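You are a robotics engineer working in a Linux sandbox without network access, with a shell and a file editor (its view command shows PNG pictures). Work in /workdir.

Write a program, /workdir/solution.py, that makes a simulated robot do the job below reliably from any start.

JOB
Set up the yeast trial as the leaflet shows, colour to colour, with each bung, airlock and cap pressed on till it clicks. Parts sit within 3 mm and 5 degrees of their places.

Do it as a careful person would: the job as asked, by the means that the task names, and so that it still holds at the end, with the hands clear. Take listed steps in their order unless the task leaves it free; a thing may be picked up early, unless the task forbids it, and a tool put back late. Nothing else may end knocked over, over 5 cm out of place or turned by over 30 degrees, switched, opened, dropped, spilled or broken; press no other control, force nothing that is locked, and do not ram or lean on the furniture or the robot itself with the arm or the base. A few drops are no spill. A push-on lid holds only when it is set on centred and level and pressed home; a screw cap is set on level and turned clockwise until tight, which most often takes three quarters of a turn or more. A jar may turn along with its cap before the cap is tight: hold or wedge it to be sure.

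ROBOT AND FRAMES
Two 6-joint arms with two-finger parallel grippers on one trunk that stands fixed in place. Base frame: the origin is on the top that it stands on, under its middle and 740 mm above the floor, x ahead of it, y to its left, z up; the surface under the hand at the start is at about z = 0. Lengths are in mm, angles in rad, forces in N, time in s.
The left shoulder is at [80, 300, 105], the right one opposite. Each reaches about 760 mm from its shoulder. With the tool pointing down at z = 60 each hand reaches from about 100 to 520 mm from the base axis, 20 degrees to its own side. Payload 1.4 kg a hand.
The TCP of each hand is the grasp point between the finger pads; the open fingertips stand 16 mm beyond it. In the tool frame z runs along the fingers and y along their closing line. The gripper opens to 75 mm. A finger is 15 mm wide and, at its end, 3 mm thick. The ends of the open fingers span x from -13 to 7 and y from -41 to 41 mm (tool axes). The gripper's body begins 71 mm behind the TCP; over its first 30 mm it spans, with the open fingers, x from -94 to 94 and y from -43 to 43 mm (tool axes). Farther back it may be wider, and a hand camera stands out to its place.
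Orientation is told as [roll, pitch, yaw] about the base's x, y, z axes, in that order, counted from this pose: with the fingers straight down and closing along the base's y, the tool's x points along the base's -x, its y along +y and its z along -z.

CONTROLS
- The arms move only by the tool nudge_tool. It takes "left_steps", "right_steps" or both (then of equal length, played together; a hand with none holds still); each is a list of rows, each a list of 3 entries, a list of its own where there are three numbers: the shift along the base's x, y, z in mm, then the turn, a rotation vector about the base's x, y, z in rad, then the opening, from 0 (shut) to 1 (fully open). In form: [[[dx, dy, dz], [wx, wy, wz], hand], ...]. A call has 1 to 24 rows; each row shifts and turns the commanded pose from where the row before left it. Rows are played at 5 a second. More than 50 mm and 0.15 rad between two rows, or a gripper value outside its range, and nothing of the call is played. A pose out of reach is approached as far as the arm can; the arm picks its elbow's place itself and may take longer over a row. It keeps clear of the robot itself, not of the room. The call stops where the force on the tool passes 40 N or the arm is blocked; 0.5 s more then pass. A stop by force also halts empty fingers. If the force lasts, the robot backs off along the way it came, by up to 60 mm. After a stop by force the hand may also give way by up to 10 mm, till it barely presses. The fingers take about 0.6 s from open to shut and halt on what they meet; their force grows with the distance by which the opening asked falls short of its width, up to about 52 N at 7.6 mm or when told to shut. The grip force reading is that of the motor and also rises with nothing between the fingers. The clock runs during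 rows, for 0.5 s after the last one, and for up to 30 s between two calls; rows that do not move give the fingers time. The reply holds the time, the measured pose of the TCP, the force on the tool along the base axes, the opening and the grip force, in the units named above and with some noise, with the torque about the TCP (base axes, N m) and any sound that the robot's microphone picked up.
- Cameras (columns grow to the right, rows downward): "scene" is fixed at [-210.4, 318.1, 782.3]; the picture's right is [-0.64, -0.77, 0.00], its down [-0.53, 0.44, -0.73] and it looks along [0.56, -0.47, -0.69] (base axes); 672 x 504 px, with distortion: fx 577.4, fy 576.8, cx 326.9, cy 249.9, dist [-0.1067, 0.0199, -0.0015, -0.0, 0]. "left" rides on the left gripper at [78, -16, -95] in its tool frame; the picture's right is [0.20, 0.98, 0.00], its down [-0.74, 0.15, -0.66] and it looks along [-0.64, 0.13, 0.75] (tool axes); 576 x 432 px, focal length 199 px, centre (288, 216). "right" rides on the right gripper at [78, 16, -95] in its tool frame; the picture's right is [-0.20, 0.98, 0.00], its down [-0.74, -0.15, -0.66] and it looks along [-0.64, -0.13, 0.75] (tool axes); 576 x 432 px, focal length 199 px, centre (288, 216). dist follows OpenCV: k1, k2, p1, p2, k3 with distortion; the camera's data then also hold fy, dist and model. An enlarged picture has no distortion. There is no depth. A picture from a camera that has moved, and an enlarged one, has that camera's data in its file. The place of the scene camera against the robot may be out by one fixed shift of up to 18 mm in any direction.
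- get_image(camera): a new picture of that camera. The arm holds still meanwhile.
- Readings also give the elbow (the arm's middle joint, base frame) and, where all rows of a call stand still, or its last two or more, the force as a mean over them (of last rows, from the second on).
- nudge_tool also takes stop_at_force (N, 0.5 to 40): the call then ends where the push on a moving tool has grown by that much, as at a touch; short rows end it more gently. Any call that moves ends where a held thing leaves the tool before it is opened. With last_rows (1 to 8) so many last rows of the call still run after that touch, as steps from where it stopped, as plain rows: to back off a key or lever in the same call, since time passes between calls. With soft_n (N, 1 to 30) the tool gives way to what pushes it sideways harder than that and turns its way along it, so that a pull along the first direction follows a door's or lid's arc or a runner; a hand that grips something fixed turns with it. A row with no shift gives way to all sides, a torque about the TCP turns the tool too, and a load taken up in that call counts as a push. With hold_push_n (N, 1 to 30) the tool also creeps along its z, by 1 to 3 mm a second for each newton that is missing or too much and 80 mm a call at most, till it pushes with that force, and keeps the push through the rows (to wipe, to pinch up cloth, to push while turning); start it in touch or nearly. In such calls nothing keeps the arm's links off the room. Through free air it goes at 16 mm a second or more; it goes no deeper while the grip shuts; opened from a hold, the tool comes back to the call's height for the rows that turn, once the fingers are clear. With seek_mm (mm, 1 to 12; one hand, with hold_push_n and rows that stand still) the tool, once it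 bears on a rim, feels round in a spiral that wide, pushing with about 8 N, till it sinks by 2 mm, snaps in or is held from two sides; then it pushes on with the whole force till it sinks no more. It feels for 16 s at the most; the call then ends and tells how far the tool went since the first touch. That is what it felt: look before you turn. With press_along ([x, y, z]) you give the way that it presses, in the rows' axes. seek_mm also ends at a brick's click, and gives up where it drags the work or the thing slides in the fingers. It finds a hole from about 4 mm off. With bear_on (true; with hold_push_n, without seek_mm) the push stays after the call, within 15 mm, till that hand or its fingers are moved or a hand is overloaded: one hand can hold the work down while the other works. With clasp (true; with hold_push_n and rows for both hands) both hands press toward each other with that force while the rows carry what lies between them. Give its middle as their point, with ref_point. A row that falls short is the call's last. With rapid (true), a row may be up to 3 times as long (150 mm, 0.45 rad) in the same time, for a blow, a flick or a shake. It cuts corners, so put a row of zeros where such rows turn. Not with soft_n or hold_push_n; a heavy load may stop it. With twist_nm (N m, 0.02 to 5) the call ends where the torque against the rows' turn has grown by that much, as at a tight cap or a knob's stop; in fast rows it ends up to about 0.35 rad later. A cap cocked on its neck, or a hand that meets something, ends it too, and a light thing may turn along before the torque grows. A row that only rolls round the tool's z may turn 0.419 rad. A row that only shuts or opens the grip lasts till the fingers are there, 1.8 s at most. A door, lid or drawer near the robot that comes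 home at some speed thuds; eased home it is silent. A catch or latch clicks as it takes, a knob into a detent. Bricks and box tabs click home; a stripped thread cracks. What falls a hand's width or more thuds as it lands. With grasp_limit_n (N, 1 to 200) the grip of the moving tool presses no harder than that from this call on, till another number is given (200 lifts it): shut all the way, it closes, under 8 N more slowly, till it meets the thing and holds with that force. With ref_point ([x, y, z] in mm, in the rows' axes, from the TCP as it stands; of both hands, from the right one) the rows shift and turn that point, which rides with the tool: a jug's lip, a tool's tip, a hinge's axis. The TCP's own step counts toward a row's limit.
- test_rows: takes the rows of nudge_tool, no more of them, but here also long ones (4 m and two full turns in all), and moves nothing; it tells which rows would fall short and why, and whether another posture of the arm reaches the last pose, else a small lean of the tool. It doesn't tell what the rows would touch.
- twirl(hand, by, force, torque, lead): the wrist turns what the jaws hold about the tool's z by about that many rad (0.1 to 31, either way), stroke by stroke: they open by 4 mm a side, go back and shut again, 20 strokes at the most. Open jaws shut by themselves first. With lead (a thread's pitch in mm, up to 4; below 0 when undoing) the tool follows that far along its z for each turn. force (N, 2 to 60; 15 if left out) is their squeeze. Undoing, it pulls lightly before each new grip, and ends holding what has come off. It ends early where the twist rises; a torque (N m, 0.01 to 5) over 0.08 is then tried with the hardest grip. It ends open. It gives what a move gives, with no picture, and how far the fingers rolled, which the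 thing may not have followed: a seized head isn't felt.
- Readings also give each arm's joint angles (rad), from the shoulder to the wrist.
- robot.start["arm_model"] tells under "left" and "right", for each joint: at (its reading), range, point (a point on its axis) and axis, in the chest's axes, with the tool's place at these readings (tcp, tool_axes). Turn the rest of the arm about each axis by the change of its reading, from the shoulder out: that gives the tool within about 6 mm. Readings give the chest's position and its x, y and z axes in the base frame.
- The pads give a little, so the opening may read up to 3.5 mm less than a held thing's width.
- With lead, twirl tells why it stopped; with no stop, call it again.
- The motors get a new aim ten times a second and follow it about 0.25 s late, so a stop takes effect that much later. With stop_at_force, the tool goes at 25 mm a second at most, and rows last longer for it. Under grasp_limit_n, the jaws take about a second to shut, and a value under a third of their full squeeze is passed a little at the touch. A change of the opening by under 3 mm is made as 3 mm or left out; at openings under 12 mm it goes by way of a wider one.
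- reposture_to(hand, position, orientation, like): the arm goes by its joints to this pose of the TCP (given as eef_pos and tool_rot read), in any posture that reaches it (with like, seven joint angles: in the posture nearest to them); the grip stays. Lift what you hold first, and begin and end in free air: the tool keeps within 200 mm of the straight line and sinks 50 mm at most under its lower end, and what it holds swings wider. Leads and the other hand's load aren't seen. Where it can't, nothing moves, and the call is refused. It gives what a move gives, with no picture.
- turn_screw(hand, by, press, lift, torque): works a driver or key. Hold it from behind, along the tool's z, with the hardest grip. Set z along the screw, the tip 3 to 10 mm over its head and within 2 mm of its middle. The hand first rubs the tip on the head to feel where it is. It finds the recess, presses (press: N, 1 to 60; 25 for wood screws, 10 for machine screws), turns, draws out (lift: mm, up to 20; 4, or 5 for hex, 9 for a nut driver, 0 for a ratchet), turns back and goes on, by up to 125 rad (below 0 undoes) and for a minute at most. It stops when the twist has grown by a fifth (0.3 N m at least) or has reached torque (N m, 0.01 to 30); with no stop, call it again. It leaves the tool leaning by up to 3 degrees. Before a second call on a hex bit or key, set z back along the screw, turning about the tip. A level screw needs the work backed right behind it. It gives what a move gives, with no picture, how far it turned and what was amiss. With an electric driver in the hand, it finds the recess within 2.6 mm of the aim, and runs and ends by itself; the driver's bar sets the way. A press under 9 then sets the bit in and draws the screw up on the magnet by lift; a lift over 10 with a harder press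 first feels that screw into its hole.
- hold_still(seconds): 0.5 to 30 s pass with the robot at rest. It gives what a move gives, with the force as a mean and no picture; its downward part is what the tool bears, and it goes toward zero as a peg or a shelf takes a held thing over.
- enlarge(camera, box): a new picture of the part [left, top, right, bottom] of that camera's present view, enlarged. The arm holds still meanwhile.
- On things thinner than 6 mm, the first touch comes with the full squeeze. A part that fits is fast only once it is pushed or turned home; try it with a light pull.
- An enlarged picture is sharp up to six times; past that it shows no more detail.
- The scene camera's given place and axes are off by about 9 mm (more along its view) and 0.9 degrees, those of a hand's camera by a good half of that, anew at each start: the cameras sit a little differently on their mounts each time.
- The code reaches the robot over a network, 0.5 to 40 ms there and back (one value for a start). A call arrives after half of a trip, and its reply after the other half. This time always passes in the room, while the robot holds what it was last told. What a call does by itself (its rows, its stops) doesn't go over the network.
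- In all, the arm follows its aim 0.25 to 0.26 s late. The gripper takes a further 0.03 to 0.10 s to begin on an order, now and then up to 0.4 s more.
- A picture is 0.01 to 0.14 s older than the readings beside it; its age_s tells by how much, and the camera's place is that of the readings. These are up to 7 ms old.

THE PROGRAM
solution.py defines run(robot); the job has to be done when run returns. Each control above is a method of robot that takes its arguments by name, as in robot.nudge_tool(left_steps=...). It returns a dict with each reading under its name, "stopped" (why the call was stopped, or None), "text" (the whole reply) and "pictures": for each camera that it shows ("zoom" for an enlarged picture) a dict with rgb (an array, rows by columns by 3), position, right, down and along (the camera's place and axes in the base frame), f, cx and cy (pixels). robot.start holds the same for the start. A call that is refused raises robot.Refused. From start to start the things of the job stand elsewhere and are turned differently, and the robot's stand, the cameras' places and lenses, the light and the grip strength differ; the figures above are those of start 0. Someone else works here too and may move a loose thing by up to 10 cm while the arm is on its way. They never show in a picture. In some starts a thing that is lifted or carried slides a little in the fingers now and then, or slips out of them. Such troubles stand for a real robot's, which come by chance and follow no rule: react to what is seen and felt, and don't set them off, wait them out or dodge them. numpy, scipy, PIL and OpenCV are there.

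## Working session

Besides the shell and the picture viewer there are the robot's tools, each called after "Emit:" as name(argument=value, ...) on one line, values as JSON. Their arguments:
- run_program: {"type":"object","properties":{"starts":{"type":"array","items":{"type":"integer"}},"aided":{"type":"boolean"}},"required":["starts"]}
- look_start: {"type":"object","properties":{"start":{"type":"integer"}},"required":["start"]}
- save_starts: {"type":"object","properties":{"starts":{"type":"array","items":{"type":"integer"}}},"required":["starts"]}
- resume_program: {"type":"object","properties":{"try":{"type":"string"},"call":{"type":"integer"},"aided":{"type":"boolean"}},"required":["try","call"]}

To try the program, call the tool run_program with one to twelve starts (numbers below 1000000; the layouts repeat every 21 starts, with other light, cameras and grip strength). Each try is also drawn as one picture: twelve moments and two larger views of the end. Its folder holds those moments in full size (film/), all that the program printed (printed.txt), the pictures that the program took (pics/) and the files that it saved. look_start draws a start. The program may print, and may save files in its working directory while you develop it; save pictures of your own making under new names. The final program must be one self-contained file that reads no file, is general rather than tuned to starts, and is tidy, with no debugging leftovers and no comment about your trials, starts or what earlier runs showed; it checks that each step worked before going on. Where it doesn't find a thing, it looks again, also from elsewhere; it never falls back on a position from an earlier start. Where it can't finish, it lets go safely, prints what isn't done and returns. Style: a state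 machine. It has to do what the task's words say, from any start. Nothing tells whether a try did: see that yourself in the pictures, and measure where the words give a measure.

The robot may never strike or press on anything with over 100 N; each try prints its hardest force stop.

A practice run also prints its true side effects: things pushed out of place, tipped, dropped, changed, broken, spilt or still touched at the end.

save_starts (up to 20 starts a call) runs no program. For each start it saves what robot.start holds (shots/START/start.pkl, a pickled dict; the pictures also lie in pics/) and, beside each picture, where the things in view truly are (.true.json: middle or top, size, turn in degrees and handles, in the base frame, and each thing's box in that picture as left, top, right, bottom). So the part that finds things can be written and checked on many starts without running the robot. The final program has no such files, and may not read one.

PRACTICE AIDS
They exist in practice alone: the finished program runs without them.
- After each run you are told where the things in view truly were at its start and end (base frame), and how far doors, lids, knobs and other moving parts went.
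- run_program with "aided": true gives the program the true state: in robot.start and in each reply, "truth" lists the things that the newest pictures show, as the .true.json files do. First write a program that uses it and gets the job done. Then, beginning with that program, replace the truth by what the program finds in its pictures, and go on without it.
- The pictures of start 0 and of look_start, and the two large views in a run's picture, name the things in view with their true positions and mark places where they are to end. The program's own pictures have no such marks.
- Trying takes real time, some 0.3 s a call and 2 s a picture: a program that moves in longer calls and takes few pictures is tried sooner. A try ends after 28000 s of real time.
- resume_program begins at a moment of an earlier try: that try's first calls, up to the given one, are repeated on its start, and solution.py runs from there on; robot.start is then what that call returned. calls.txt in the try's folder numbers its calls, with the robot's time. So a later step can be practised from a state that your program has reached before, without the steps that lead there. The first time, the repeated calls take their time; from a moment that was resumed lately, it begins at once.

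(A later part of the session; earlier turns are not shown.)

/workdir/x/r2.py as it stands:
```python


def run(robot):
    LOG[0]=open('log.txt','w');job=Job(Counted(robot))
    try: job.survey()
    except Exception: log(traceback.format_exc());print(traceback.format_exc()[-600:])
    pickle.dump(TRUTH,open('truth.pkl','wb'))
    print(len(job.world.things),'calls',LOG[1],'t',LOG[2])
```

```bash
cd /workdir; grep -E "move yellow airlock|yellow airlock \[" runs/042_start1184/log.txt | cut -c1-200; ls runs/*_start{155,1184}/state.pkl; cat tmp/d3.py; cat tmp/w.py | head -30
```

```text
[232 363s] yellow airlock [725.7 -56.9  15.7] lean 90.0 T0:[716.0, -58.0, 17.0] tilt 90 yaw 124.0
[265 427s]    move yellow airlock right leave 18.66 0 w 9 h -2.12 tilt 130.0 [ 28.3  73.6 -62.3  32.6 -34.4  72.6] [ 438.  -308.1]
[293 479s]    found yellow airlock [ 708.4 -115.2    9. ] lean 90.0 T0:[692.0, -118.0, 17.0] tilt 90 yaw -159.0
[736 996s]    move yellow airlock right leave 23.76 4 w 9 h 5.73 tilt -100.0 [  25.    71.6  -61.4   48.7  -10.7 -108.7] [ 362.  -128.1]
[771 1069s]    move yellow airlock right seat 4.78 0 w 34 h 57.0 tilt 90.0 [ 45.5  23.1  10.6  59.3   0.6 -72. ] [408.3  69.2]
runs/032_start155/state.pkl
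runs/039_start155/state.pkl
runs/040_start155/state.pkl
runs/042_start1184/state.pkl
from r2 import *
f,name=sys.argv[1:3]
W=load_world(f'runs/{f}.pkl');p=W.things[name];print(f,ctr(p),p.pose[:3,2].round(2))
for a in W.arms: a.angles=a.rest.copy()
for t in W.things.values():
    if length(t.middle-p.middle)<250: print('   ',t,ctr(t),t.pose[:3,0].round(2))
t=time.time();print([(k.arm.name,k.cheapest().cost) for k in ways_to_take(W,p)],plan_seating(W,p) is None,plan_detour(W,p) is None,time.time()-t)
for a in W.arms:
    print(a.name,'flaws',a.flaws[:6]/DEG,a.flaws[6:9],a.flaws[9:12]/DEG)
    for G in [firm_grasps(a,p)]+stretched_grasps(a,p):
        tools=p.pose@SPINS@G.before[:,None];q=a.solve(tools);lw=leeway(q);v=(lw>0.04);v2=v&(np.abs(tools[...,2,1])<.6)
        v0=np.isfinite(q).all(-1)&(np.abs(tools[...,2,1])<.6)
        r=W.clearance(a,q[v2],G.width+G.gap,W.obstacles(a,[p],True)) if v2.any() else np.array([-99])
        print('     ',a.name,G.width,len(G.costs),'ik',v0.sum(),'lee',v.sum(),v2.sum(),np.sort(r)[::-1][:5])
        if v2.any():
            for k in np.argsort(-r)[:3]:
                Q=q[v2][k][None];c,rr=a.balls(Q,G.width+G.gap);h=(c[0,:,2]-rr)*np.where(rr<4,3,1)
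                print('         q',Q[0]/DEG,'table',h.min().round(1),'ball',h.argmin(),len(h),'things',gaps(c,rr,W.obstacles(a,[p],True)),'way',W.way_out(a,tools[v2][k],G.width+G.gap,W.obstacles(a,[p],True)+p.solids())[1])
from dv import *
def tworld(s):
    T=truth(s);st=pickle.load(open(f'shots/{s}/start.pkl','rb'));arms=[Arm(h,st) for h in ('left','right')]
    W=World(arms);W.doubt=0
    for a in arms: a.angles=a.rest.copy()
    for n,t in T.items():
        c=np.array(t['centre']);k=n.split()
        if k[0] in COLOURS:
            h=SHAPES[k[1]].height
            W.things[n]=Thing(k[1],k[0],shift(c)@turn(2,t['yaw']*DEG)@turn(1,-t['tilt']*DEG)@shift(0,0,-h/2))
    t=T['airlock stand'];W.things['wood stand']=Thing('stand','wood',shift(*t['centre'][:2],0)@turn(2,t['yaw']*DEG))
    ry=t['yaw'];sc=np.array(t['centre'][:2]);t=T.get('leaflet',dict(yaw=-90,centre=[670,-200,133]));y=t['yaw']
    W.things['white leaflet']=Thing('leaflet','white',shift(t['centre'])@turn(2,(y+90)*DEG)@shift(-18,0,0)@turn(1,LEAFLET_LEAN-np.pi/2))
    y=ry;c={-90:sc+(-80,290),-45:sc+(-262,148),0:(400,70)}.get(int(y))
    r=W.things['cork rack']=Thing('rack','cork',shift(*c,0)@turn(2,y*DEG))
    W.wells={c:shift(x,0,WELL_FLOOR) for c,x in zip(COLOURS,(-95,0,95))}
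    return W
if __name__=='__main__':
    for s in range(20):
        T=truth(s);print(s,len(T),T.get('leaflet',{}).get('yaw'),T.get('leaflet',{}).get('centre'),T.get('airlock stand',{}).get('centre'),sorted({f'{c} {k}' for c in COLOURS for k in KINDS}-set(T)))
    for s in (0,8,11):
        f=pickle.load(open(f'runs/008_start{s}/found.pkl','rb'))[2]
        print(s,[(t.kind,t.pose[:3,3].round(),np.degrees(np.arctan2(t.pose[1,1 if t.kind=='leaflet' else 0],t.pose[0,1 if t.kind=='leaflet' else 0])).round()) for t in f[:3]])
```

View /workdir/runs/041_start1184/film/11_1030s.png

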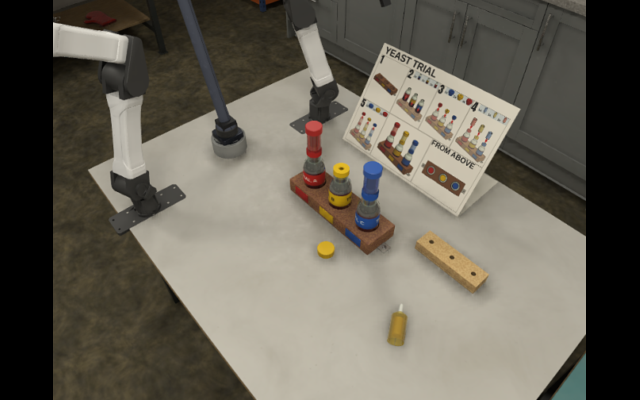

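```bash
cd /workdir && wc -l m/*.py && cat m/k_job.py
```

```text
   104 m/a_head.py
   216 m/b_arm.py
   161 m/c_things.py
   171 m/d_view.py
   126 m/da_wire.py
   148 m/e_calib.py
   226 m/f_find.py
   200 m/g_plan.py
   188 m/h_robot.py
    90 m/i_survey.py
   268 m/j_grasp.py
   467 m/k_job.py
  2365 total


# ---------------------------------------------------------------- the job

# How far a part may be from where it is expected: along, and about, the base's or the tool's axes.
AT_REST = np.array([5, 5, 2, 1.5 * DEG, 1.5 * DEG, 6 * DEG])
IN_HAND = np.array([4, 1.2, 4, 1.5 * DEG, 8 * DEG, 1.5 * DEG])
IN_STACK = np.array([3, 3, 2, 0.4 * DEG, 0.4 * DEG, 0])
JUST_SET = np.array([3, 3, 4, 4 * DEG, 4 * DEG, 0])
TUMBLED = np.array([5, 5, 4, 7 * DEG, 7 * DEG, 7 * DEG])
TRIES = 12     # for each part
SEARCHES = 5   # for each part
TROUBLES = 30  # in all


class Sighting(Enum):
    SEEN = auto()
    HIDDEN = auto()
    ABSENT = auto()


class State(Enum):
    SURVEY = auto()
    CHOOSE = auto()
    APPROACH = auto()
    GRIP = auto()
    LIFT = auto()
    LOOSEN = auto()
    CARRY = auto()
    LINE_UP = auto()
    INSERT = auto()
    PRESS = auto()
    TWIST = auto()
    SET_DOWN = auto()
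    RELEASE = auto()
    CHECK = auto()
    SEARCH = auto()
    RECOVER = auto()
    LET_GO = auto()
    FINISH = auto()
    DONE = auto()


AFTER_TROUBLE = {State.SURVEY: State.FINISH, State.LET_GO: State.CHOOSE}


class Job:
    """The state machine. Each state is the method of its name, and gives the next state."""

    def __init__(self, robot):
        self.rig = Rig(robot)
        self.world = self.rig.world
        self.arm = self.rig.arms[0]
        self.part = self.move = self.target = self.lag = None
        self.snaps = 0  # how many had been heard when the part came to its seat
        self.fast = False  # whether the part has stood a pull, and lifted its support
        self.tries, self.searches, self.last_seen = Counter(), Counter(), {}
        self.vetted = set()  # the parts that can stay where they are till their turn comes

    def run(self):
        state = State.SURVEY
        while state is not State.DONE:
            log(state.name, self.part or '')  # DEV
            try:
                state = getattr(self, state.name.lower())()
            except (Trouble, ValueError) as trouble:
                log('TROUBLE', trouble if isinstance(trouble, Trouble) else traceback.format_exc())  # DEV
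                print(f'{state.name}: {trouble}')
                self.tries['troubles'] += 1
                self.tries[str(self.part)] -= isinstance(trouble, Barred)
                self.world.setbacks[str(self.part)] += 1
                state = AFTER_TROUBLE.get(state, State.RECOVER)

    # ------------------------------------------------------------ helpers

    @property
    def support(self):
        return self.world.support(self.part)

    @property
    def width(self):
        return self.move.take.width

    def snapped(self):
        return self.rig.snaps > self.snaps

    def measure(self, part, spread, axes=np.eye(3), may_flip=False):
        """Looks closely at a part, and corrects its pose if it is seen."""
        blockers = [each for thing in self.world.things.values()
                    if thing is not part and thing.kind != 'leaflet'
                    for each in thing.solids(2 * (thing.kind not in KINDS))]
        view = self.rig.zoom(self.arm, apply(part.pose, rings(*sum(part.shape.profile, []))))
        if not view:
            return Sighting.HIDDEN
        pose, edges = align(part, view, spread, axes, blockers)
        if may_flip:
            flip, flip_edges = align(part.flipped(), view, spread, axes, blockers)
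            pose, edges = (flip, flip_edges) if flip_edges > edges + 0.1 else (pose, edges)
        colour = coloured_share(part, pose, view, blockers)
        *_, in_sight = wireframe(part, pose, view, blockers)
        shot('m', part, view, pose, edges, blockers)  # DEV
        log('   measure', part, edges, colour, in_sight, ctr(part, pose), 'd', difference(part.pose, pose)[:3], tr(part))  # DEV
        if np.greater_equal((edges, colour), part.shape.shown).all():
            part.pose = pose
            return Sighting.SEEN
        return Sighting.HIDDEN if in_sight < 0.45 else Sighting.ABSENT

    def holding(self):
        return 0.55 * self.width < self.arm.width < self.width + 4

    def check_grasp(self):
        """Makes sure that the part is in the hand, and sees how it lies there."""
        arm, part = self.arm, self.part
        if not self.holding():
            raise Trouble(f'the {part} is not between the fingers')
        sighting = self.measure(part, IN_HAND, arm.tool()[:3, :3])
        if sighting is not Sighting.SEEN:
            sighting = self.measure(part, 2 * IN_HAND, arm.tool()[:3, :3])
        arm.grasp = inverse(part.pose) @ arm.tool()
        if sighting is Sighting.ABSENT and self.move.role != 'leave':
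            raise Trouble(f'the {part} lies askew in the hand')

    def sight(self):
        """Looks at a support that may have moved, and aims anew. Tells whether the seat is sure."""
        sure = self.part.kind == 'bottle' or self.measure(self.support, IN_STACK) is Sighting.SEEN
        self.aim()
        log('   line', self.part.pose[:3, 3] - self.target[:3, 3], lean(inverse(self.target) @ self.part.pose) / DEG, tr(self.part), tr(self.support))  # DEV
        return sure

    def aim(self):
        """Aims at the seat; a bottle that has met the rim of its well tries along a spiral."""
        misses = self.tries[f'blocked {self.part}'] * (self.part.kind == 'bottle') % 8
        aside = turn(2, 2.4 * misses) @ shift(2.6 * np.sqrt(misses), 0, 0)
        self.target = respun(self.world.seat(self.part) @ aside, self.part.pose)

    def stance(self, pose, role):
        """The best way to bring the held part to a pose, or None."""
        grasp = self.arm.grasp[None]
        choices = Grasps(grasp, grasp, np.zeros(1), self.width)
        return Stances(self.world, self.arm, self.part, pose, role, choices).cheapest()

    def misalignment(self):
        """How far the held part is off its seat's axis; two degrees count as a millimetre."""
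        off = inverse(self.target) @ self.part.pose
        return max(length(off[:2, 3]), lean(off) / (2 * DEG))

    def over_target(self, height):
        return self.target @ shift(0, 0, height)

    def sink_to(self, height):
        """Lowers the held part along its seat's axis. Tells how far it stays above this height."""
        def excess():
            return self.part.pose[2, 3] - self.over_target(height)[2, 3]

        free = self.rig.creep(self.arm, -max(excess(), 0) * self.target[:3, 2])
        miss = difference(self.over_target(height), self.part.pose)  # DEV
        log('   in', height, miss[:3], miss[3:] / DEG, 'F', self.arm.force, 'w', self.arm.width, tr(self.part), tr(self.support))  # DEV
        return excess() if free else np.inf

    def cocked(self):
        """Whether a part that is held lightly has caught on its seat's rim and tipped."""
        if self.part.kind not in ('bung', 'cap'):
            return False
        self.check_grasp()
        return lean(inverse(self.target) @ self.part.pose) > 6 * DEG

    def withdraw(self, least=-4):
        """Backs the hand off as far as it has this room. Tells whether nothing stopped it."""
        arm = self.arm
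        way, room = self.world.way_out(arm, arm.tool(), arm.width, self.world.obstacles(arm),
                                       arm.held and (arm.held, arm.grasp))
        tools = [shift(step * way) @ arm.tool()
                 for step in STEPS_OFF[np.logical_and.accumulate(room > least)]]
        return not tools or self.rig.follow(arm, arm.solve(np.array(tools)))

    def lose(self, part):
        self.last_seen[str(part)] = part.middle * (1, 1, 0)
        self.world.things.pop(str(part), None)

    def plan(self):
        """The next move, keeping to the leaflet's order of the kinds of parts; or None."""
        world = self.world
        loose = [part for part in world.parts() if not part.home and self.tries[str(part)] < TRIES]
        for part in loose:
            if part not in self.vetted and (move := plan_ahead(world, part)):
                self.tries[str(part)] += move.part is not part
                return move
            self.vetted.add(part)
        planners = (plan_vacating, plan_seating, plan_detour, plan_clearing)
        for kind, daring, planner in itertools.product(KINDS, (0, 4, 8), planners):
            world.daring = daring
            due = [part for part in loose if part.kind == kind and world.support(part)
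                   and (kind == 'bottle' or world.support(part).home)]
            if move := cheapest(planner(world, part) for part in due):
                return move
        return None

    # ------------------------------------------------------------ states

    def survey(self):
        Survey(self.rig).run()
        save_state(self, 'state.pkl')  # DEV
        for thing in self.world.things.values(): log(thing, ctr(thing), tr(thing))  # DEV
        return State.CHOOSE

    def choose(self):
        world = self.world
        save_state(self, f'state{LOG[1]}.pkl')  # DEV
        if self.tries['troubles'] > TROUBLES:
            return State.FINISH
        if any(self.searches[each] < SEARCHES for each in world.missing()):
            return State.SEARCH
        world.doubt = world.daring = 0
        move = self.plan()
        if not move or self.tries[str(move.part)] >= TRIES:
            return State.FINISH
        self.move, self.part, self.arm, self.snaps = move, move.part, move.take.arm, self.rig.snaps
        self.tries.update({str(move.part): 1, f'{move.role} {move.part}': 1})
        self.tries['line-ups'] = self.tries['recoveries'] = 0
        self.fast = False
        self.vetted.discard(move.part)
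        grasp = move.take.grasp  # DEV
        log('   move', self.part, self.arm.name, move.role, move.cost, world.daring, 'w', self.width, 'h', grasp[2, 3], 'tilt', np.arctan2(length(grasp[:2, 2]) * np.sign(grasp[2, 0] * -1), -grasp[2, 2]) / DEG, self.arm.solve(move.take.tool) / DEG, move.goal[:2, 3])  # DEV
        return State.APPROACH

    def approach(self):
        """Brings the hand near to the part, and sees from there where exactly it is."""
        rig, arm, part, take, role = self.rig, self.arm, self.part, self.move.take, self.move.role
        rig.park(self.world.other(arm))
        arm.opening = take.opening
        rig.travel(arm, arm.solve(shift(STAND_OFF * take.way) @ take.tool))
        planned, grasp = part.pose, inverse(part.pose) @ take.tool
        lying = part.kind == 'airlock' and abs(lean(planned) - 90 * DEG) < 3 * DEG
        usual = lying or lean(planned) < 3 * DEG
        spread = JUST_SET if role == 'refit' else AT_REST if usual else TUMBLED
        for share, may_flip in ((0.9, part.kind != 'bottle'), (0.45, False)):
            rig.glide(arm, shift(share * STAND_OFF * take.way) @ part.pose @ grasp)
            if self.measure(part, spread, may_flip=may_flip) is Sighting.ABSENT:
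                self.lose(part)
                raise Trouble(f'the {part} is not where it was')
            if role != 'refit' and lean(inverse(planned) @ part.pose) > 10 * DEG:
                return State.CHOOSE
        take.tool = part.pose @ grasp
        return State.GRIP

    def grip(self):
        rig, arm, part, take = self.rig, self.arm, self.part, self.move.take
        rig.settle(arm, take.tool, take.way)
        rig.set_fingers(arm, 0, grasp_limit_n=part.shape.squeeze)
        log('   grip', arm.width, rig.reply[arm.name + '_gripper_force'], arm.force)  # DEV
        if not self.holding():
            raise Trouble(f'the fingers missed the {part}')
        arm.held, arm.grasp = part, take.grasp @ inverse(take.tool) @ arm.tool()
        part.pose = arm.tool() @ inverse(arm.grasp)
        if self.move.role != 'refit':
            return State.LIFT
        self.aim()
        return State.INSERT if self.tries[f'refit {part}'] % 3 else State.LOOSEN

    def lift(self):
        if not self.withdraw():
            raise Trouble(f'the {self.part} did not come away')
        self.check_grasp()
        return State.CARRY

    def loosen(self):
        """Draws a part that has not snapped off its seat, unless the support rises with it."""
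        rig, arm, part, support = self.rig, self.arm, self.part, self.support
        start, standing = arm.tool(), support.pose
        rig.glide(arm, shift(12 * UP) @ start, 3)
        rise, stayed = arm.tool()[2, 3] - start[2, 3], part.kind == 'bottle'
        if not stayed:
            support.pose = shift(rise / 2 * UP) @ standing
            self.measure(support, JUST_SET + (0, 0, 2, 0, 0, 0))
            stayed, support.pose = support.pose[2, 3] - standing[2, 3] < rise / 3, standing
        if stayed:
            rig.glide(arm, self.over_target(part.shape.sinks + HOVER + 6) @ arm.grasp, 4)
            return State.LINE_UP
        self.fast = True
        rig.glide(arm, start, 3)
        return State.INSERT

    def carry(self):
        arm, part, move = self.arm, self.part, self.move
        stance = self.stance(move.goal, move.role)
        if stance is None:
            raise Trouble(f'the {part} cannot be put there the way it is held')
        self.target = stance.tool @ inverse(arm.grasp)
        rise = HOVER + STROKE + part.shape.sinks * (move.role == 'seat')
        log('   stance', stance.cost, arm.solve(stance.tool) / DEG)  # DEV
        self.rig.travel(arm, arm.solve(shift(rise * UP) @ stance.tool))
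        return State.LINE_UP if move.role == 'seat' else State.SET_DOWN

    def line_up(self):
        """Brings the part's lower end just over its seat, and looks after each stroke."""
        rig, arm, sinks = self.rig, self.arm, self.part.shape.sinks
        self.tries['line-ups'] += 1
        seen = False
        self.check_grasp()
        rig.glide(arm, self.over_target(sinks + HOVER + STROKE / 2) @ arm.grasp, 4)
        for k, gain in enumerate((1, 1, 1, 0.6, 0.6, 0.6, 0.6, 0.6, 0.6)):
            rig.stroke(arm, self.over_target(sinks + (HOVER / 2 if k else HOVER)), gain=gain)
            seen |= self.sight()
            if k > 2 and not seen:
                raise Trouble(f'the {self.support} is not to be seen')
            if k and seen and self.misalignment() < 0.7 + 0.15 * k:
                self.check_grasp()
                if self.misalignment() < 1.0 + 0.15 * k:
                    return State.INSERT
        raise Trouble(f'the {self.part} cannot be lined up')

    def insert(self):
        """Lowers the part into or onto its seat, till it is about to be gripped there."""
        arm, shape = self.arm, self.part.shape
        self.snaps = self.rig.snaps
        stages = sorted({max(shape.sinks - 10, shape.catch + 3), shape.catch + 3}, reverse=True)
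        if any(self.sink_to(height) > 4.5 for height in stages) or self.cocked():
            self.tries[f'blocked {self.part}'] += 1
            self.rig.glide(arm, self.over_target(shape.sinks + HOVER + 6) @ arm.grasp, 4)
            if self.tries['line-ups'] >= 4:
                raise Trouble(f'the {self.part} does not go in')
            return State.LINE_UP
        if shape.force:
            self.rig.set_fingers(arm, 0, grasp_limit_n=shape.clench)
        self.lag = arm.lag()
        if np.isinf(self.sink_to(shape.catch * bool(shape.twist))) or not shape.force:
            return State.RELEASE
        return State.TWIST if shape.twist else State.PRESS

    def twist(self):
        """Twists the part to and fro while it is half way in, so that it beds into its seat."""
        arm, axis, start = self.arm, shift(self.target[:3, 3]), self.arm.tool()
        solids = self.world.obstacles(arm, [self.support])
        turns = np.arange(0, self.part.shape.twist + DEG, 5 * DEG)
        postures = arm.solve(axis @ turn(2, -turns) @ inverse(axis) @ start)
        room = self.world.clearance(arm, postures, arm.width, solids)
        postures = postures[np.logical_and.accumulate((leeway(postures) > 0.03) & (room > 3))]
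        for stretch in (postures[1:], postures[-2:-6:-1]):
            if len(stretch) and not self.rig.follow(arm, stretch):
                return State.RELEASE
            off = difference(arm.tool(stretch[-1]), arm.tool())  # DEV
            log('   twist', len(stretch), 'off', off[:3], off[3:] / DEG, 'F', arm.force, 'w', arm.width, tr(self.part), tr(self.support))  # DEV
        self.lag = arm.lag()
        return State.PRESS

    def press(self):
        """Pushes harder and harder till the part snaps home."""
        arm, part = self.arm, self.part
        home = shift((self.target[2, 3] - part.pose[2, 3]) * UP) @ arm.tool()
        for share in (0.25, 0.5, 0.75, 1.0):
            if self.snapped() or part.pose[2, 3] < self.target[2, 3] - 8:
                break
            free = self.rig.bear(arm, home, share * part.shape.force, self.lag)
            off = difference(home, arm.tool())  # DEV
            log('   push', arm.push, 'off', off[:3], off[3:] / DEG, 'F', arm.force, 'w', arm.width, tr(part), tr(self.support))  # DEV
            if not free:
                break
        return State.RELEASE

    def set_down(self):
        self.check_grasp()
        self.rig.glide(self.arm, shift(HOVER * UP) @ self.target @ self.arm.grasp, 4)
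        self.rig.creep(self.arm, self.target[:3, 3] - self.part.pose[:3, 3] - UP)
        return State.RELEASE

    def release(self):
        rig, arm, part = self.rig, self.arm, self.part
        if arm.push:
            rig.bear(arm, arm.tool(), 0, self.lag)
        seating = self.move.role != 'leave'
        arm.held, part.home = None, seating and self.snapped()
        part.pose = self.over_target((seating and not part.home) * part.shape.catch / 2)
        rig.set_fingers(arm, self.width + NARROW_GAP)
        self.withdraw()
        return State.CHECK

    def check(self):
        """Sees whether the part lies where it was put, and whether it is home."""
        part, seating = self.part, self.move.role != 'leave'
        part.home = seating and self.snapped()
        sighting = self.measure(part, IN_STACK if part.home else JUST_SET if seating else AT_REST)
        if seating and part.kind == 'bottle':
            part.home = sighting is not Sighting.ABSENT and self.world.gap(part) < 5
        elif seating and not part.home:
            self.measure(self.support, IN_STACK)
            part.home = self.fast and sighting is Sighting.SEEN and self.world.gap(part) < 0.5
        if seating: log('   check', (inverse(self.world.seat(part)) @ part.pose)[:3, 3], self.world.gap(part), self.snapped(), part.home)  # DEV
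        return State.CHOOSE

    def recover(self):
        """Frees the hand after trouble: it puts down what it still holds, or opens, and rises."""
        arm, part = self.arm, self.part
        self.tries['recoveries'] += 1
        if self.tries['recoveries'] > 4:
            return State.LET_GO
        on_seat = arm.held and self.move.role != 'leave' and np.isfinite(self.world.gap(part))
        if arm.push or on_seat:
            return State.RELEASE
        if not (arm.held and self.holding()):
            return State.LET_GO
        self.move = replace(self.move, role='leave')
        self.withdraw()
        self.check_grasp()
        places = [pose for pose in resting_places(self.world, part)
                  if length(pose[:2, 3] - self.move.goal[:2, 3]) > 1]
        for pose in places:
            if self.stance(pose, 'leave'):
                self.move = replace(self.move, goal=pose)
                return State.CARRY
        return State.LET_GO

    def let_go(self):
        """Opens the hand and takes it away; what it holds is first lowered till it touches."""
        rig, arm, part = self.rig, self.arm, self.part
        arm.push = 0
        with suppress(Trouble):
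            if arm.held and self.holding():
                rig.glide(arm, shift(-resting_height(part.shape, part.pose) * UP) @ arm.tool(), 4,
                          stop_at_force=15)
        with suppress(Trouble):
            if arm.opening == 0:
                arm.held = None
                self.lose(part)
                rig.set_fingers(arm, self.width + WIDE_GAP)
            for least in (-4, 5, 5):
                if least < 0 or arm.tool()[2, 3] < 150:
                    self.withdraw(least)
        return State.CHOOSE

    def search(self):
        """Looks for a missing part, in widening circles round the place where it was last seen."""
        rig, world = self.rig, self.world
        kind, colour = min(world.missing(), key=lambda each: self.searches[each])
        name, views = f'{colour} {kind}', []
        world.doubt = world.missing_height()
        table = table_grid(40).reshape(-1, 3)
        away = length(table - self.last_seen.get(name, np.zeros(3)))
        self.searches[kind, colour] += 1
        for circle, (radius, count) in enumerate(((110, 3), (300, 5), (2000, 10))):
            targets = table[away < radius]
            for arm in world.arms:
                own = targets[targets[:, 1] * arm.side > 0]
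                if len(own) >= len(targets) / 3:
                    views += rig.tour(arm, own, count, 220)
            found = [each for usual in (True, False)
                     for each in find_parts(views, colour, [kind], world.things.values(), usual)]
            if found and circle >= min(self.searches[kind, colour] - 2, 2):
                _, world.things[name] = max(found, key=lambda each: each[0])
                log('   found', name, ctr(world.things[name]), tr(name))  # DEV
                return State.CHOOSE
        self.searches[kind, colour] += 2
        return State.CHOOSE

    def finish(self):
        """Takes the hands clear, and tells what is not done."""
        for arm in self.world.arms:
            with suppress(Trouble, ValueError):
                self.rig.park(arm)
        home = {str(part) for part in self.world.parts() if part.home}
        undone = [f'{colour} {kind}' for kind in KINDS for colour in COLOURS
                  if f'{colour} {kind}' not in home]
        print('Not in place: ' + ', '.join(undone) if undone else 'The yeast trial is set up.')
        return State.DONE


def run(robot):
    Job(robot).run()
```

```bash
cd /workdir && cat m/a_head.py m/b_arm.py m/c_things.py
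```

```text
"""Set up the yeast trial: bottles into the rack, then bungs, airlocks and dust caps.

The hand cameras survey the table and calibrate both arms. A state machine then takes the
parts one at a time: it plans a grasp, looks, grips, looks again, sets the part on its seat,
presses it home and checks the result.
"""
import itertools
import re
from collections import Counter
from contextlib import suppress
from copy import copy
from dataclasses import dataclass, replace
from enum import Enum, auto

import cv2
import numpy as np
from scipy import sparse
from scipy.ndimage import gaussian_filter1d, grey_opening, maximum_filter1d
from scipy.sparse.csgraph import connected_components
from scipy.spatial.distance import cdist
from scipy.spatial.transform import Rotation

DEG = np.pi / 180
UP = np.array([0.0, 0.0, 1.0])


class Trouble(Exception):
    """A step did not go as it should."""


class Barred(Trouble):
    """A move was not made, because the robot would not have played it to its end."""


# ---------------------------------------------------------------- rigid motions

def shift(*xyz):
    pose = np.eye(4)
    pose[:3, 3] = np.ravel(xyz)
    return pose


def turn(axis, angle):
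    """Turns about axis 0, 1 or 2, for one angle or an array of them."""
    angle = np.asarray(angle, float)
    pose = np.tile(np.eye(4), angle.shape + (1, 1))
    i, j = (axis + 1) % 3, (axis + 2) % 3
    pose[..., i, i] = pose[..., j, j] = np.cos(angle)
    pose[..., j, i], pose[..., i, j] = np.sin(angle), -np.sin(angle)
    return pose


def motion(step):
    """The pose of a shift step[:3] and a rotation vector step[3:]."""
    pose = shift(step[:3])
    pose[:3, :3] = Rotation.from_rotvec(step[3:]).as_matrix()
    return pose


def moved(pose, step):
    """The pose shifted, and turned about its own origin, along the base's axes."""
    result = motion(step)
    result[:3, :3] = result[:3, :3] @ pose[:3, :3]
    result[:3, 3] += pose[:3, 3]
    return result


def difference(start, end):
    """The step that moved() needs to get from start to end."""
    rotation = end[..., :3, :3] @ np.swapaxes(start[..., :3, :3], -1, -2)
    return np.concatenate([end[..., :3, 3] - start[..., :3, 3],
                           Rotation.from_matrix(rotation).as_rotvec()], -1)


def apply(pose, points):
    return points @ np.swapaxes(pose[..., :3, :3], -1, -2) + pose[..., None, :3, 3]


def inverse(pose):
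    return np.linalg.inv(pose)


def length(vectors):
    return np.linalg.norm(vectors, axis=-1)


def unit(vectors):
    return vectors / np.maximum(length(vectors), 1e-9)[..., None]


def upended(axis):
    """A rotation that takes z to the given direction."""
    return turn(2, np.arctan2(axis[1], axis[0])) @ turn(1, np.arccos(np.clip(axis[2], -1, 1)))


def lean(pose):
    """The angle between a pose's z and the vertical."""
    return np.arccos(np.clip(pose[..., 2, 2], -1, 1))


def respun(pose, like):
    """The pose turned about its own z, till it is as near as it can be to another."""
    m = pose[:3, :3].T @ like[:3, :3]
    return pose @ turn(2, np.arctan2(m[1, 0] - m[0, 1], m[0, 0] + m[1, 1]))

# ---------------------------------------------------------------- the arms

LOWER = np.array([-2.58, -1.536, -1.25, -1.536, -1.536, -2.059])
UPPER = np.array([2.58, 2.059, 1.4835, 1.536, 1.536, 2.059])
JOINT_AXES = (2, 1, 1, 1, 2, 0)
JOINT_PLACES = [shift(p) for p in
                ((0, 0, 0), (20, 0, 0), (0, 0, 264), (245, 0, 60), (74, 0, 0), (0, 0, 0))]
FLANGE = shift(166.25, 0, -44) @ turn(1, np.pi / 2)
FINGERS_DOWN = turn(1, np.pi)
MASSES = ((1, 1.5, (0, 0, 132)), (2, 1.0, (122, 0, 30)), (3, 0.45, (74, 0, 0)),
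          (4, 0.4, (20, 0, 0)), (5, 0.78, (74, 0, -12)))
JOINT_STIFFNESS = np.array([400, 350, 500, 13.5, 13.5, 13.5])  # N m / rad
DRAG = np.array([0.14, 0.22, 0.2, 0.65, 0.6, 0.6]) * DEG  # how far each joint trails its command
BACKLASH = DRAG * (1, 0, 0, 0, 0, 0)  # the part of this that the readings do not show
STRAIGHT = -55 * DEG  # from here on the elbow is so straight that a pose hardly tells its angle
ELBOW_FLEX = np.array([0, -0.49, 1, -0.51, 0, 0])  # the motion that a pose then does not show
OPEN = 75.0

# How a real arm differs from its readings: usual value and spread of each parameter.
OFFSETS, STAND, MOUNT, SOFTNESS, PLAY = (slice(0, 6), slice(6, 12), slice(12, 18),
                                         slice(18, 24), 24)
FLAW_USUAL = np.r_[np.array([0, 0, -0.6, 1.3, 0, 0]) * DEG, 5, 1.5, -4, -0.15 * DEG, -1.2 * DEG, 0,
                   np.zeros(6), np.array([0, 0.045, 0.11, 0.15, 0.7, 0.7]) * DEG, 0.25 * DEG]
FLAW_SPREAD = np.r_[np.array([0.7, 0.8, 0.8, 2.5, 2, 3]) * DEG, 7, 4, 2, 0.3 * DEG, 0.5 * DEG, 1e-5,
                    6, 6, 6, np.full(3, 0.5 * DEG),
                    np.array([1e-3, 0.02, 0.05, 0.15, 0.3, 0.3]) * DEG, 0.1 * DEG]


def chain(angles):
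    """The frames of the six links and of the tool, in the frame of the arm's foot."""
    frames, frame = [], np.eye(4)
    for joint, (axis, place) in enumerate(zip(JOINT_AXES, JOINT_PLACES)):
        frame = frame @ place @ turn(axis, angles[..., joint])
        frames.append(frame)
    return np.stack(frames + [frame @ FLANGE], -3)


def unchain(tool):
    """The joint angles for tool poses in the frame of the arm's foot; NaN out of reach."""
    wrist = tool @ inverse(FLANGE)
    x, y, z = (wrist[..., k, 3] for k in range(3))
    swing = np.arctan2(y, x)
    m = turn(2, -swing) @ wrist
    pitch = np.arctan2(-m[..., 2, 0], m[..., 0, 0])
    out, up = np.hypot(x, y) - 20 - 74 * np.cos(pitch), z + 74 * np.sin(pitch)
    upper, fore, span = 264.0, np.hypot(245, 60), np.hypot(out, up)
    with np.errstate(invalid='ignore'):
        rise = np.arctan2(up, out) + np.arccos((upper**2 + span**2 - fore**2) / (2 * upper * span))
    shoulder = np.pi / 2 - rise
    elbow = (np.arctan2(60, 245) - shoulder
             - np.arctan2(up - upper * np.sin(rise), out - upper * np.cos(rise)))
    return np.stack([swing, shoulder, elbow, pitch - shoulder - elbow,
                     np.arcsin(np.clip(m[..., 1, 0], -1, 1)),
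                     np.arctan2(-m[..., 1, 2], m[..., 1, 1])], -1)


def joint_torques(frames, point, force):
    """The torques (N m) that a force at a point puts on the six joints."""
    axes = np.stack([frames[..., j, :3, axis] for j, axis in enumerate(JOINT_AXES)], -2)
    levers = point[..., None, :] - frames[..., :6, :3, 3]
    return (axes * np.cross(levers, force)).sum(-1) / 1000


def load_torques(angles, push, gravity=9.81):
    """The torques of the arm's weight, and of what the tool meets as it pushes down."""
    frames, total = chain(angles), 0.0
    weights = [(link, -gravity * mass, centre) for link, mass, centre in MASSES if gravity]
    for link, force, centre in weights + [(6, push, (0, 0, 0))]:
        point = (frames[..., link, :, :] @ np.r_[centre, 1])[..., :3]
        total = total + joint_torques(frames, point, force * UP) * (np.arange(6) <= link)
    return total


def yielding(angles, push):
    """How far the motors give way as the tool pushes down with this force."""
    return load_torques(angles, push, 0) / JOINT_STIFFNESS


def leeway(angles):
    """How far the nearest joint is from its stop; the wrist bends less far on a stretched arm."""
    room = np.minimum(angles - LOWER, UPPER - angles)
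    room[..., 3] -= 0.45 * np.maximum(-0.7 - angles[..., 2], 0)
    return np.nan_to_num(room.min(-1), nan=-1.0)


def row_of_balls(start, end, radius, count):
    return [(*p, radius) for p in np.linspace(start, end, count)]


def finger_balls():
    """Balls (x, y, z, r) that fill one finger whose pad lies in the plane y = 0."""
    balls = []
    for z in (14.5, 9, 3, -4, -12, -21, -31, -42, -55):
        back = np.interp(z, (-50, -43, -30, -7, 16), (-95, -68, -48, -25, -5))
        r = np.interp(z, (-52, -30, -10, 16), (24, 14, 7, 3)) / 2
        count = int((7 - back) / (6 + r)) + 2
        balls += row_of_balls((back + r, r, z), (7 - r, r, z), r, count)
    balls += row_of_balls((3, 8, -22), (3, 25, -56), 5, 4)
    return np.array(balls + row_of_balls((3, 4, -22), (3, 4, -56), 4, 4))


FINGER = finger_balls()
PALM = np.array([ball for y in (-33, -11, 11, 33)
                 for ball in row_of_balls((-86, y, -75), (-4, y, -75), 13, 5)]
                + row_of_balls((-44, 0, -100), (-44, 0, -180), 31, 4) + [(-83, 0, -96, 18)])
LINKS = {1: np.array(row_of_balls((0, 0, 115), (0, 0, 215), 42, 3)),
         2: np.array(row_of_balls((0, 0, 5), (55, 0, 55), 54, 2)
                     + row_of_balls((100, 0, 60), (210, 0, 60), 33, 4)
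                     + row_of_balls((55, 0, 13), (245, 0, 60), 42, 6)
                     + row_of_balls((245, -17, 60), (245, 17, 60), 38, 2)),
         3: np.array([(10, 0, 45, 34), (45, 0, 65, 34), (74, 0, 55, 35), (74, 0, 85, 35)])}
WRIST = len(LINKS[1]) + len(LINKS[2])  # the number of the wrist's first ball
# The balls that the robot keeps its hand out of, round the arm's foot and round its upper arm.
FOOT = np.array(row_of_balls((-5, 0, -105), (-5, 0, -25), 68, 4))
UPPER_ARM = np.array(row_of_balls((0, 0, 0), (0, 0, 264), 58, 7) + [(0, 0, 0, 69)])


class Arm:
    """One arm: its calibrated model and what is known of its present state."""

    def __init__(self, name, start):
        self.name, self.side = name, 1 if name == 'left' else -1
        self.foot = shift(60, 300 * self.side, 105)
        self.rest = np.array([1.1 * self.side, -0.3, -0.25, 1.0, 0.0, 0.0])
        self.flaws = FLAW_USUAL.copy()
        self.level = np.eye(4)
        self.white = np.ones(3)
        self.held = self.grasp = None
        self.barred = []            # postures that it has not been able to take
        self.push = 0.0             # the force with which it is told to push down
        self.heading = np.zeros(6)  # from -1 to 1: which way the command strains at each joint
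        self.update(start)
        self.aim, self.opening = self.reading, OPEN
        self.mount = inverse(self.reading) @ camera_pose(start['pictures'][name])

    def update(self, reply):
        roll, pitch, yaw = reply[self.name + '_tool_rot']
        self.reading = (shift(reply[self.name + '_eef_pos']) @ turn(2, yaw) @ turn(1, pitch)
                        @ turn(0, roll) @ FINGERS_DOWN)
        self.angles = self.motor_angles(self.reading) - BACKLASH * self.heading
        self.width = reply[self.name + '_grip_width']
        self.force = np.array(reply.get(self.name + '_mean force', reply[self.name + '_ft_force']))
        if self.held:
            self.held.pose = self.tool() @ inverse(self.grasp)

    def motor_angles(self, reading):
        return unchain(inverse(self.foot) @ reading)

    def motor_pose(self, angles):
        return self.foot @ chain(angles)[..., 6, :, :]

    def stand(self, flaws):
        return self.level @ self.foot @ motion(flaws[STAND])

    def sag(self, angles, flaws):
        torques = load_torques(angles, self.push)
        sag = flaws[OFFSETS] + flaws[SOFTNESS] * torques
        sag[..., 1] += flaws[PLAY] * np.tanh(torques[..., 1] / 0.4)
        return sag

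    def frames(self, angles, flaws=None):
        """The true frames of the links and the tool at these motor angles."""
        flaws = self.flaws if flaws is None else flaws
        return self.stand(flaws) @ chain(angles + self.sag(angles, flaws))

    def tool(self, angles=None):
        return self.frames(self.angles if angles is None else angles)[..., 6, :, :]

    def camera(self, angles, flaws=None):
        flaws = self.flaws if flaws is None else flaws
        return self.frames(angles, flaws)[..., 6, :, :] @ self.mount @ motion(flaws[MOUNT])

    def solve(self, tool):
        """The motor angles that bring the tool to these true poses."""
        true = unchain(inverse(self.stand(self.flaws)) @ tool)
        return true - self.sag(true - self.sag(true, self.flaws), self.flaws)

    def lag(self):
        """How far the joints trail their commands."""
        lag = np.nan_to_num(self.motor_angles(self.aim) - self.angles)
        return lag - lag[2] * ELBOW_FLEX * (self.angles[2] < STRAIGHT)

    def command(self, reading):
        change = np.nan_to_num(self.motor_angles(reading) - self.motor_angles(self.aim))
        self.aim, self.heading = reading, np.clip(self.heading + change / DRAG, -1, 1)

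    def rows(self, steps):
        return {self.name + '_steps': [[step[:3].tolist(), step[3:].tolist(), self.opening / OPEN]
                                       for step in steps]}

    def hand_balls(self, opening):
        fingers = [(FINGER + (0, opening / 2, 0, 0)) * (1, side, 1, 1) for side in (1, -1)]
        camera = row_of_balls((0, 0, -120), (64, -14 * self.side, -118), 14, 4)
        return np.vstack([*fingers, PALM, camera, (84, -16 * self.side, -110, 22)])

    def balls(self, angles, opening):
        """Centres and radii of balls that fill the arm, from the shoulder to the hand."""
        frames = self.frames(angles)
        groups = {**LINKS, 6: self.hand_balls(opening)}
        centres = [apply(frames[..., link, :, :], group[:, :3]) for link, group in groups.items()]
        return np.concatenate(centres, -2), np.vstack(list(groups.values()))[:, 3]

    def own_gap(self, angles, centres, radii):
        """For each posture, the narrowest gap from these balls to the arm's foot and upper arm."""
        links = ((self.foot, FOOT), (self.frames(angles)[:, 1], UPPER_ARM))
        return np.min([(length(centres[:, :, None] - apply(frame, group[:, :3])[..., None, :, :])
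                        - radii[:, None] - group[:, 3]).min((1, 2)) for frame, group in links], 0)


def camera_pose(picture):
    pose = shift(picture['position'])
    axes = np.array([picture[key] for key in ('right', 'down', 'along')]).T
    pose[:3, :3] = Rotation.from_matrix(axes).as_matrix()
    return pose


# ---------------------------------------------------------------- the things

COLOURS = ('red', 'yellow', 'blue')
KINDS = ('bottle', 'bung', 'airlock', 'cap')


def rings(*profile):
    """Points on circles (radius, height) about z."""
    around = np.linspace(0, 2 * np.pi, 48, endpoint=False)
    return np.vstack([np.c_[r * np.cos(around), r * np.sin(around), np.full(48, z)]
                      for r, z in profile])


def block(long, wide, high):
    return np.array(list(itertools.product((-0.5, 0.5), (-0.5, 0.5), (0, 1)))) * (long, wide, high)


@dataclass
class Shape:
    """A kind of thing, in its own frame: z is up when it is in its place, from its lowest point."""
    solids: list            # (bottom, top, half length, half width, radius)
    coloured: list          # convex pieces that show its colour
    middle: float           # the height of the middle of these
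    profile: tuple = ()     # lines of (radius, height) along which a round part shows edges
    within: tuple = ()      # more such lines, which show through its clear wall
    beneath: tuple = ()     # more such lines, which show from below
    shown: tuple = ()       # the least shares of these edges, and of its colour, that show it
    width: float = 0.0      # between the pads
    grips: tuple = ()       # (height on the axis, x and z of that point in the tool's frame)
    far_grips: tuple = ()   # (a width, and grips of that width) for a part that is hard to reach
    squeeze: float = 0.0    # the force to hold it with
    soft: bool = False      # whether the fingers sink into it
    plain: bool = False     # whether it is opaque and all of one colour
    sinks: float = 0.0      # how far it goes into or over its seat
    catch: float = 0.0      # how far short of that it may rest before it is pressed
    force: float = 0.0      # the hardest push with which it is pressed
    clench: float = 0.0     # the force to hold it with meanwhile
    twist: float = 0.0      # how far it is twisted in its seat if it does not snap

    @property
    def height(self):
        return max(solid[1] for solid in self.solids)


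def drums(*stack):
    return [(bottom, top, 0, 0, radius) for bottom, top, radius in stack]


SHAPES = {
    'bottle': Shape(
        drums((0, 96, 28), (96, 102, 25.5), (102, 107, 21), (107, 128, 17.4)),
        [rings((28.2, 42), (28.2, 78.4))], 60,
        ([(28.2, 42), (28.2, 78.2)], [(17.4, 107), (17.4, 128), (14, 128)]),
        ([(27.9, 82.1)], [(13.3, 107)], [(13.3, 127.1)]),
        shown=(0.4, 0), width=35, grips=((119, -1, 7),), far_grips=[(35, (119, -1, 11))],
        squeeze=50, sinks=32),
    'bung': Shape(
        drums((0, 14, 13), (14, 28, 19)),
        [rings((19, 14), (19, 28)), rings((11.5, 0), (13, 14))], 21,
        ([(11.2, 0)], [(19, 14), (19, 28), (6.7, 28), (4.8, 26.4)]),
        shown=(0.48, 0.6), width=38, grips=((22, 0, 10), (19, 0, 12)),
        far_grips=[(38, (21, 0, 12), (21, -3, 17))],
        squeeze=9, soft=True, plain=True, sinks=14, catch=6, force=30, clench=45, twist=70 * DEG),
    'airlock': Shape(
        drums((0, 23, 4.6), (23, 29, 12.5), (29, 88, 17)),
        [rings((10, 23), (17, 29), (17, 88))], 56,
        ([(3.4, 0), (4.6, 2.7), (4.6, 23), (12, 23), (17, 29), (17, 88), (15.4, 88)],),
        ([(10.5, 35), (10.4, 71.6)],),
        shown=(0.3, 0.22), width=34, grips=((58, -1, 6), (76, -1, 8), (38, -1, 8)),
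        far_grips=[(34, (52, -1, 12), (36, -1, 13), (82, -1, 13)), (9, (13, -1, 13), (7, -1, 13))],
        squeeze=40, sinks=24, catch=3, force=28, clench=45),
    'cap': Shape(
        drums((0, 16, 20.4)),
        [rings((20.4, 0), (20.4, 14.8), (19.2, 16))], 8,
        ([(20.4, 0), (20.4, 14.8), (19.2, 16)],), beneath=([(17.35, 1.25)], [(18.6, 0)]),
        shown=(0.56, 0.7), width=41, grips=((10, 1, 12), (6, 1, 12)),
        far_grips=[(41, (11, 1, 12), (11, -3, 16.5), (12, -7, 20))],
        squeeze=8, plain=True, sinks=11, catch=3, force=20, clench=17),
    'rack': Shape([(0, 40, 145, 45, 0), (0, 6, 170, 14, 0)], [block(290, 90, 40)], 20),
    'stand': Shape([(0, 28, 85, 25, 0)], [block(170, 50, 28)], 14),
    'leaflet': Shape([(-170, 0, 153, 225, 0)], [], 0),
}
LEAFLET_LEAN = 30 * DEG
WELLS, WELL_FLOOR = (-95.0, 0.0, 95.0), 8.0


@dataclass(eq=False)
class Thing:
    kind: str
    colour: str
    pose: np.ndarray
    home: bool = False

    def __str__(self):
        return f'{self.colour} {self.kind}'

    @property
    def shape(self):
        return SHAPES[self.kind]

    @property
    def middle(self):
        return self.pose[:3, 3] + self.shape.middle * self.pose[:3, 2]

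    def at(self, pose):
        return Thing(self.kind, self.colour, pose)

    def flipped(self):
        """The thing turned end for end, which leaves the outline of its colour much the same."""
        return self.at(self.pose @ shift(0, 0, 2 * self.shape.middle) @ turn(1, np.pi))

    def solids(self, padding=0.0):
        return [solid(self.pose @ shift(0, 0, (bottom + top) / 2),
                      (x, y, (top - bottom) / 2), radius, padding)
                for bottom, top, x, y, radius in self.shape.solids]

    def balls(self):
        """Balls (x, y, z, r) along the skin of a round part, in its own frame."""
        return np.vstack([np.c_[rings((radius - 3, z))[::4], np.full(12, 3.0)]
                          for bottom, top, _, _, radius in self.shape.solids
                          for z in np.linspace(bottom + 3, top - 3, int(top - bottom + 22) // 16)])

    def gap_to(self, solids):
        balls = self.balls()
        return gaps(apply(self.pose, balls[:, :3])[None], balls[:, 3], solids)[0]


def solid(pose, half, radius=0.0, padding=0.0):
    """A box with rounded upright edges, as one row of numbers; a drum is such a box too."""
    return np.r_[pose[:3, 3], pose[:3, :3].ravel(), half, radius, padding]


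def gaps(centres, radii, solids):
    """For each set of balls, the narrowest gap to the solids; wide gaps are only bounded."""
    solids = np.array(solids)
    points, radii = centres.reshape(-1, 3), np.broadcast_to(radii, centres.shape[:-1]).ravel()
    sizes = length(solids[:, 12:15] + solids[:, 15:16] * (0.71, 0.71, 0)) + solids[:, 16]
    table = cdist(points, solids[:, :3]) - sizes - radii[:, None]
    i, k = np.nonzero(table < 30)
    near = solids[k]
    local = np.einsum('ni,nij->nj', points[i] - near[:, :3], near[:, 3:12].reshape(-1, 3, 3))
    x, y, z = (np.abs(local) - near[:, 12:15]).T
    across = (np.hypot(np.maximum(x, 0), np.maximum(y, 0)) + np.minimum(np.maximum(x, y), 0)
              - near[:, 15])
    table[i, k] = (np.hypot(np.maximum(across, 0), np.maximum(z, 0))
                   + np.minimum(np.maximum(across, z), 0) - near[:, 16] - radii[i])
    return table.reshape(len(centres), -1).min(1)


def rod(start, end, radius, padding):
    start, end = np.array(start, float), np.array(end, float)
    return solid(shift((start + end) / 2) @ upended(unit(end - start)),
                 (0, 0, length(end - start) / 2), radius, padding)


TRUNK = [rod((-5, 0, 0), (-5, 0, 110), 55, 8), rod((-10, 0, 90), (-170, 0, 550), 30, 15),
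         rod((-125, 0, 560), (-125, 0, 800), 110, 15),
         *(rod((60, y, 0), (60, y, 130), 48, 4) for y in (300, -300)),
         *(solid(shift(60, y, 0), (42, 102, 10), 0, 6) for y in (300, -300))]
```

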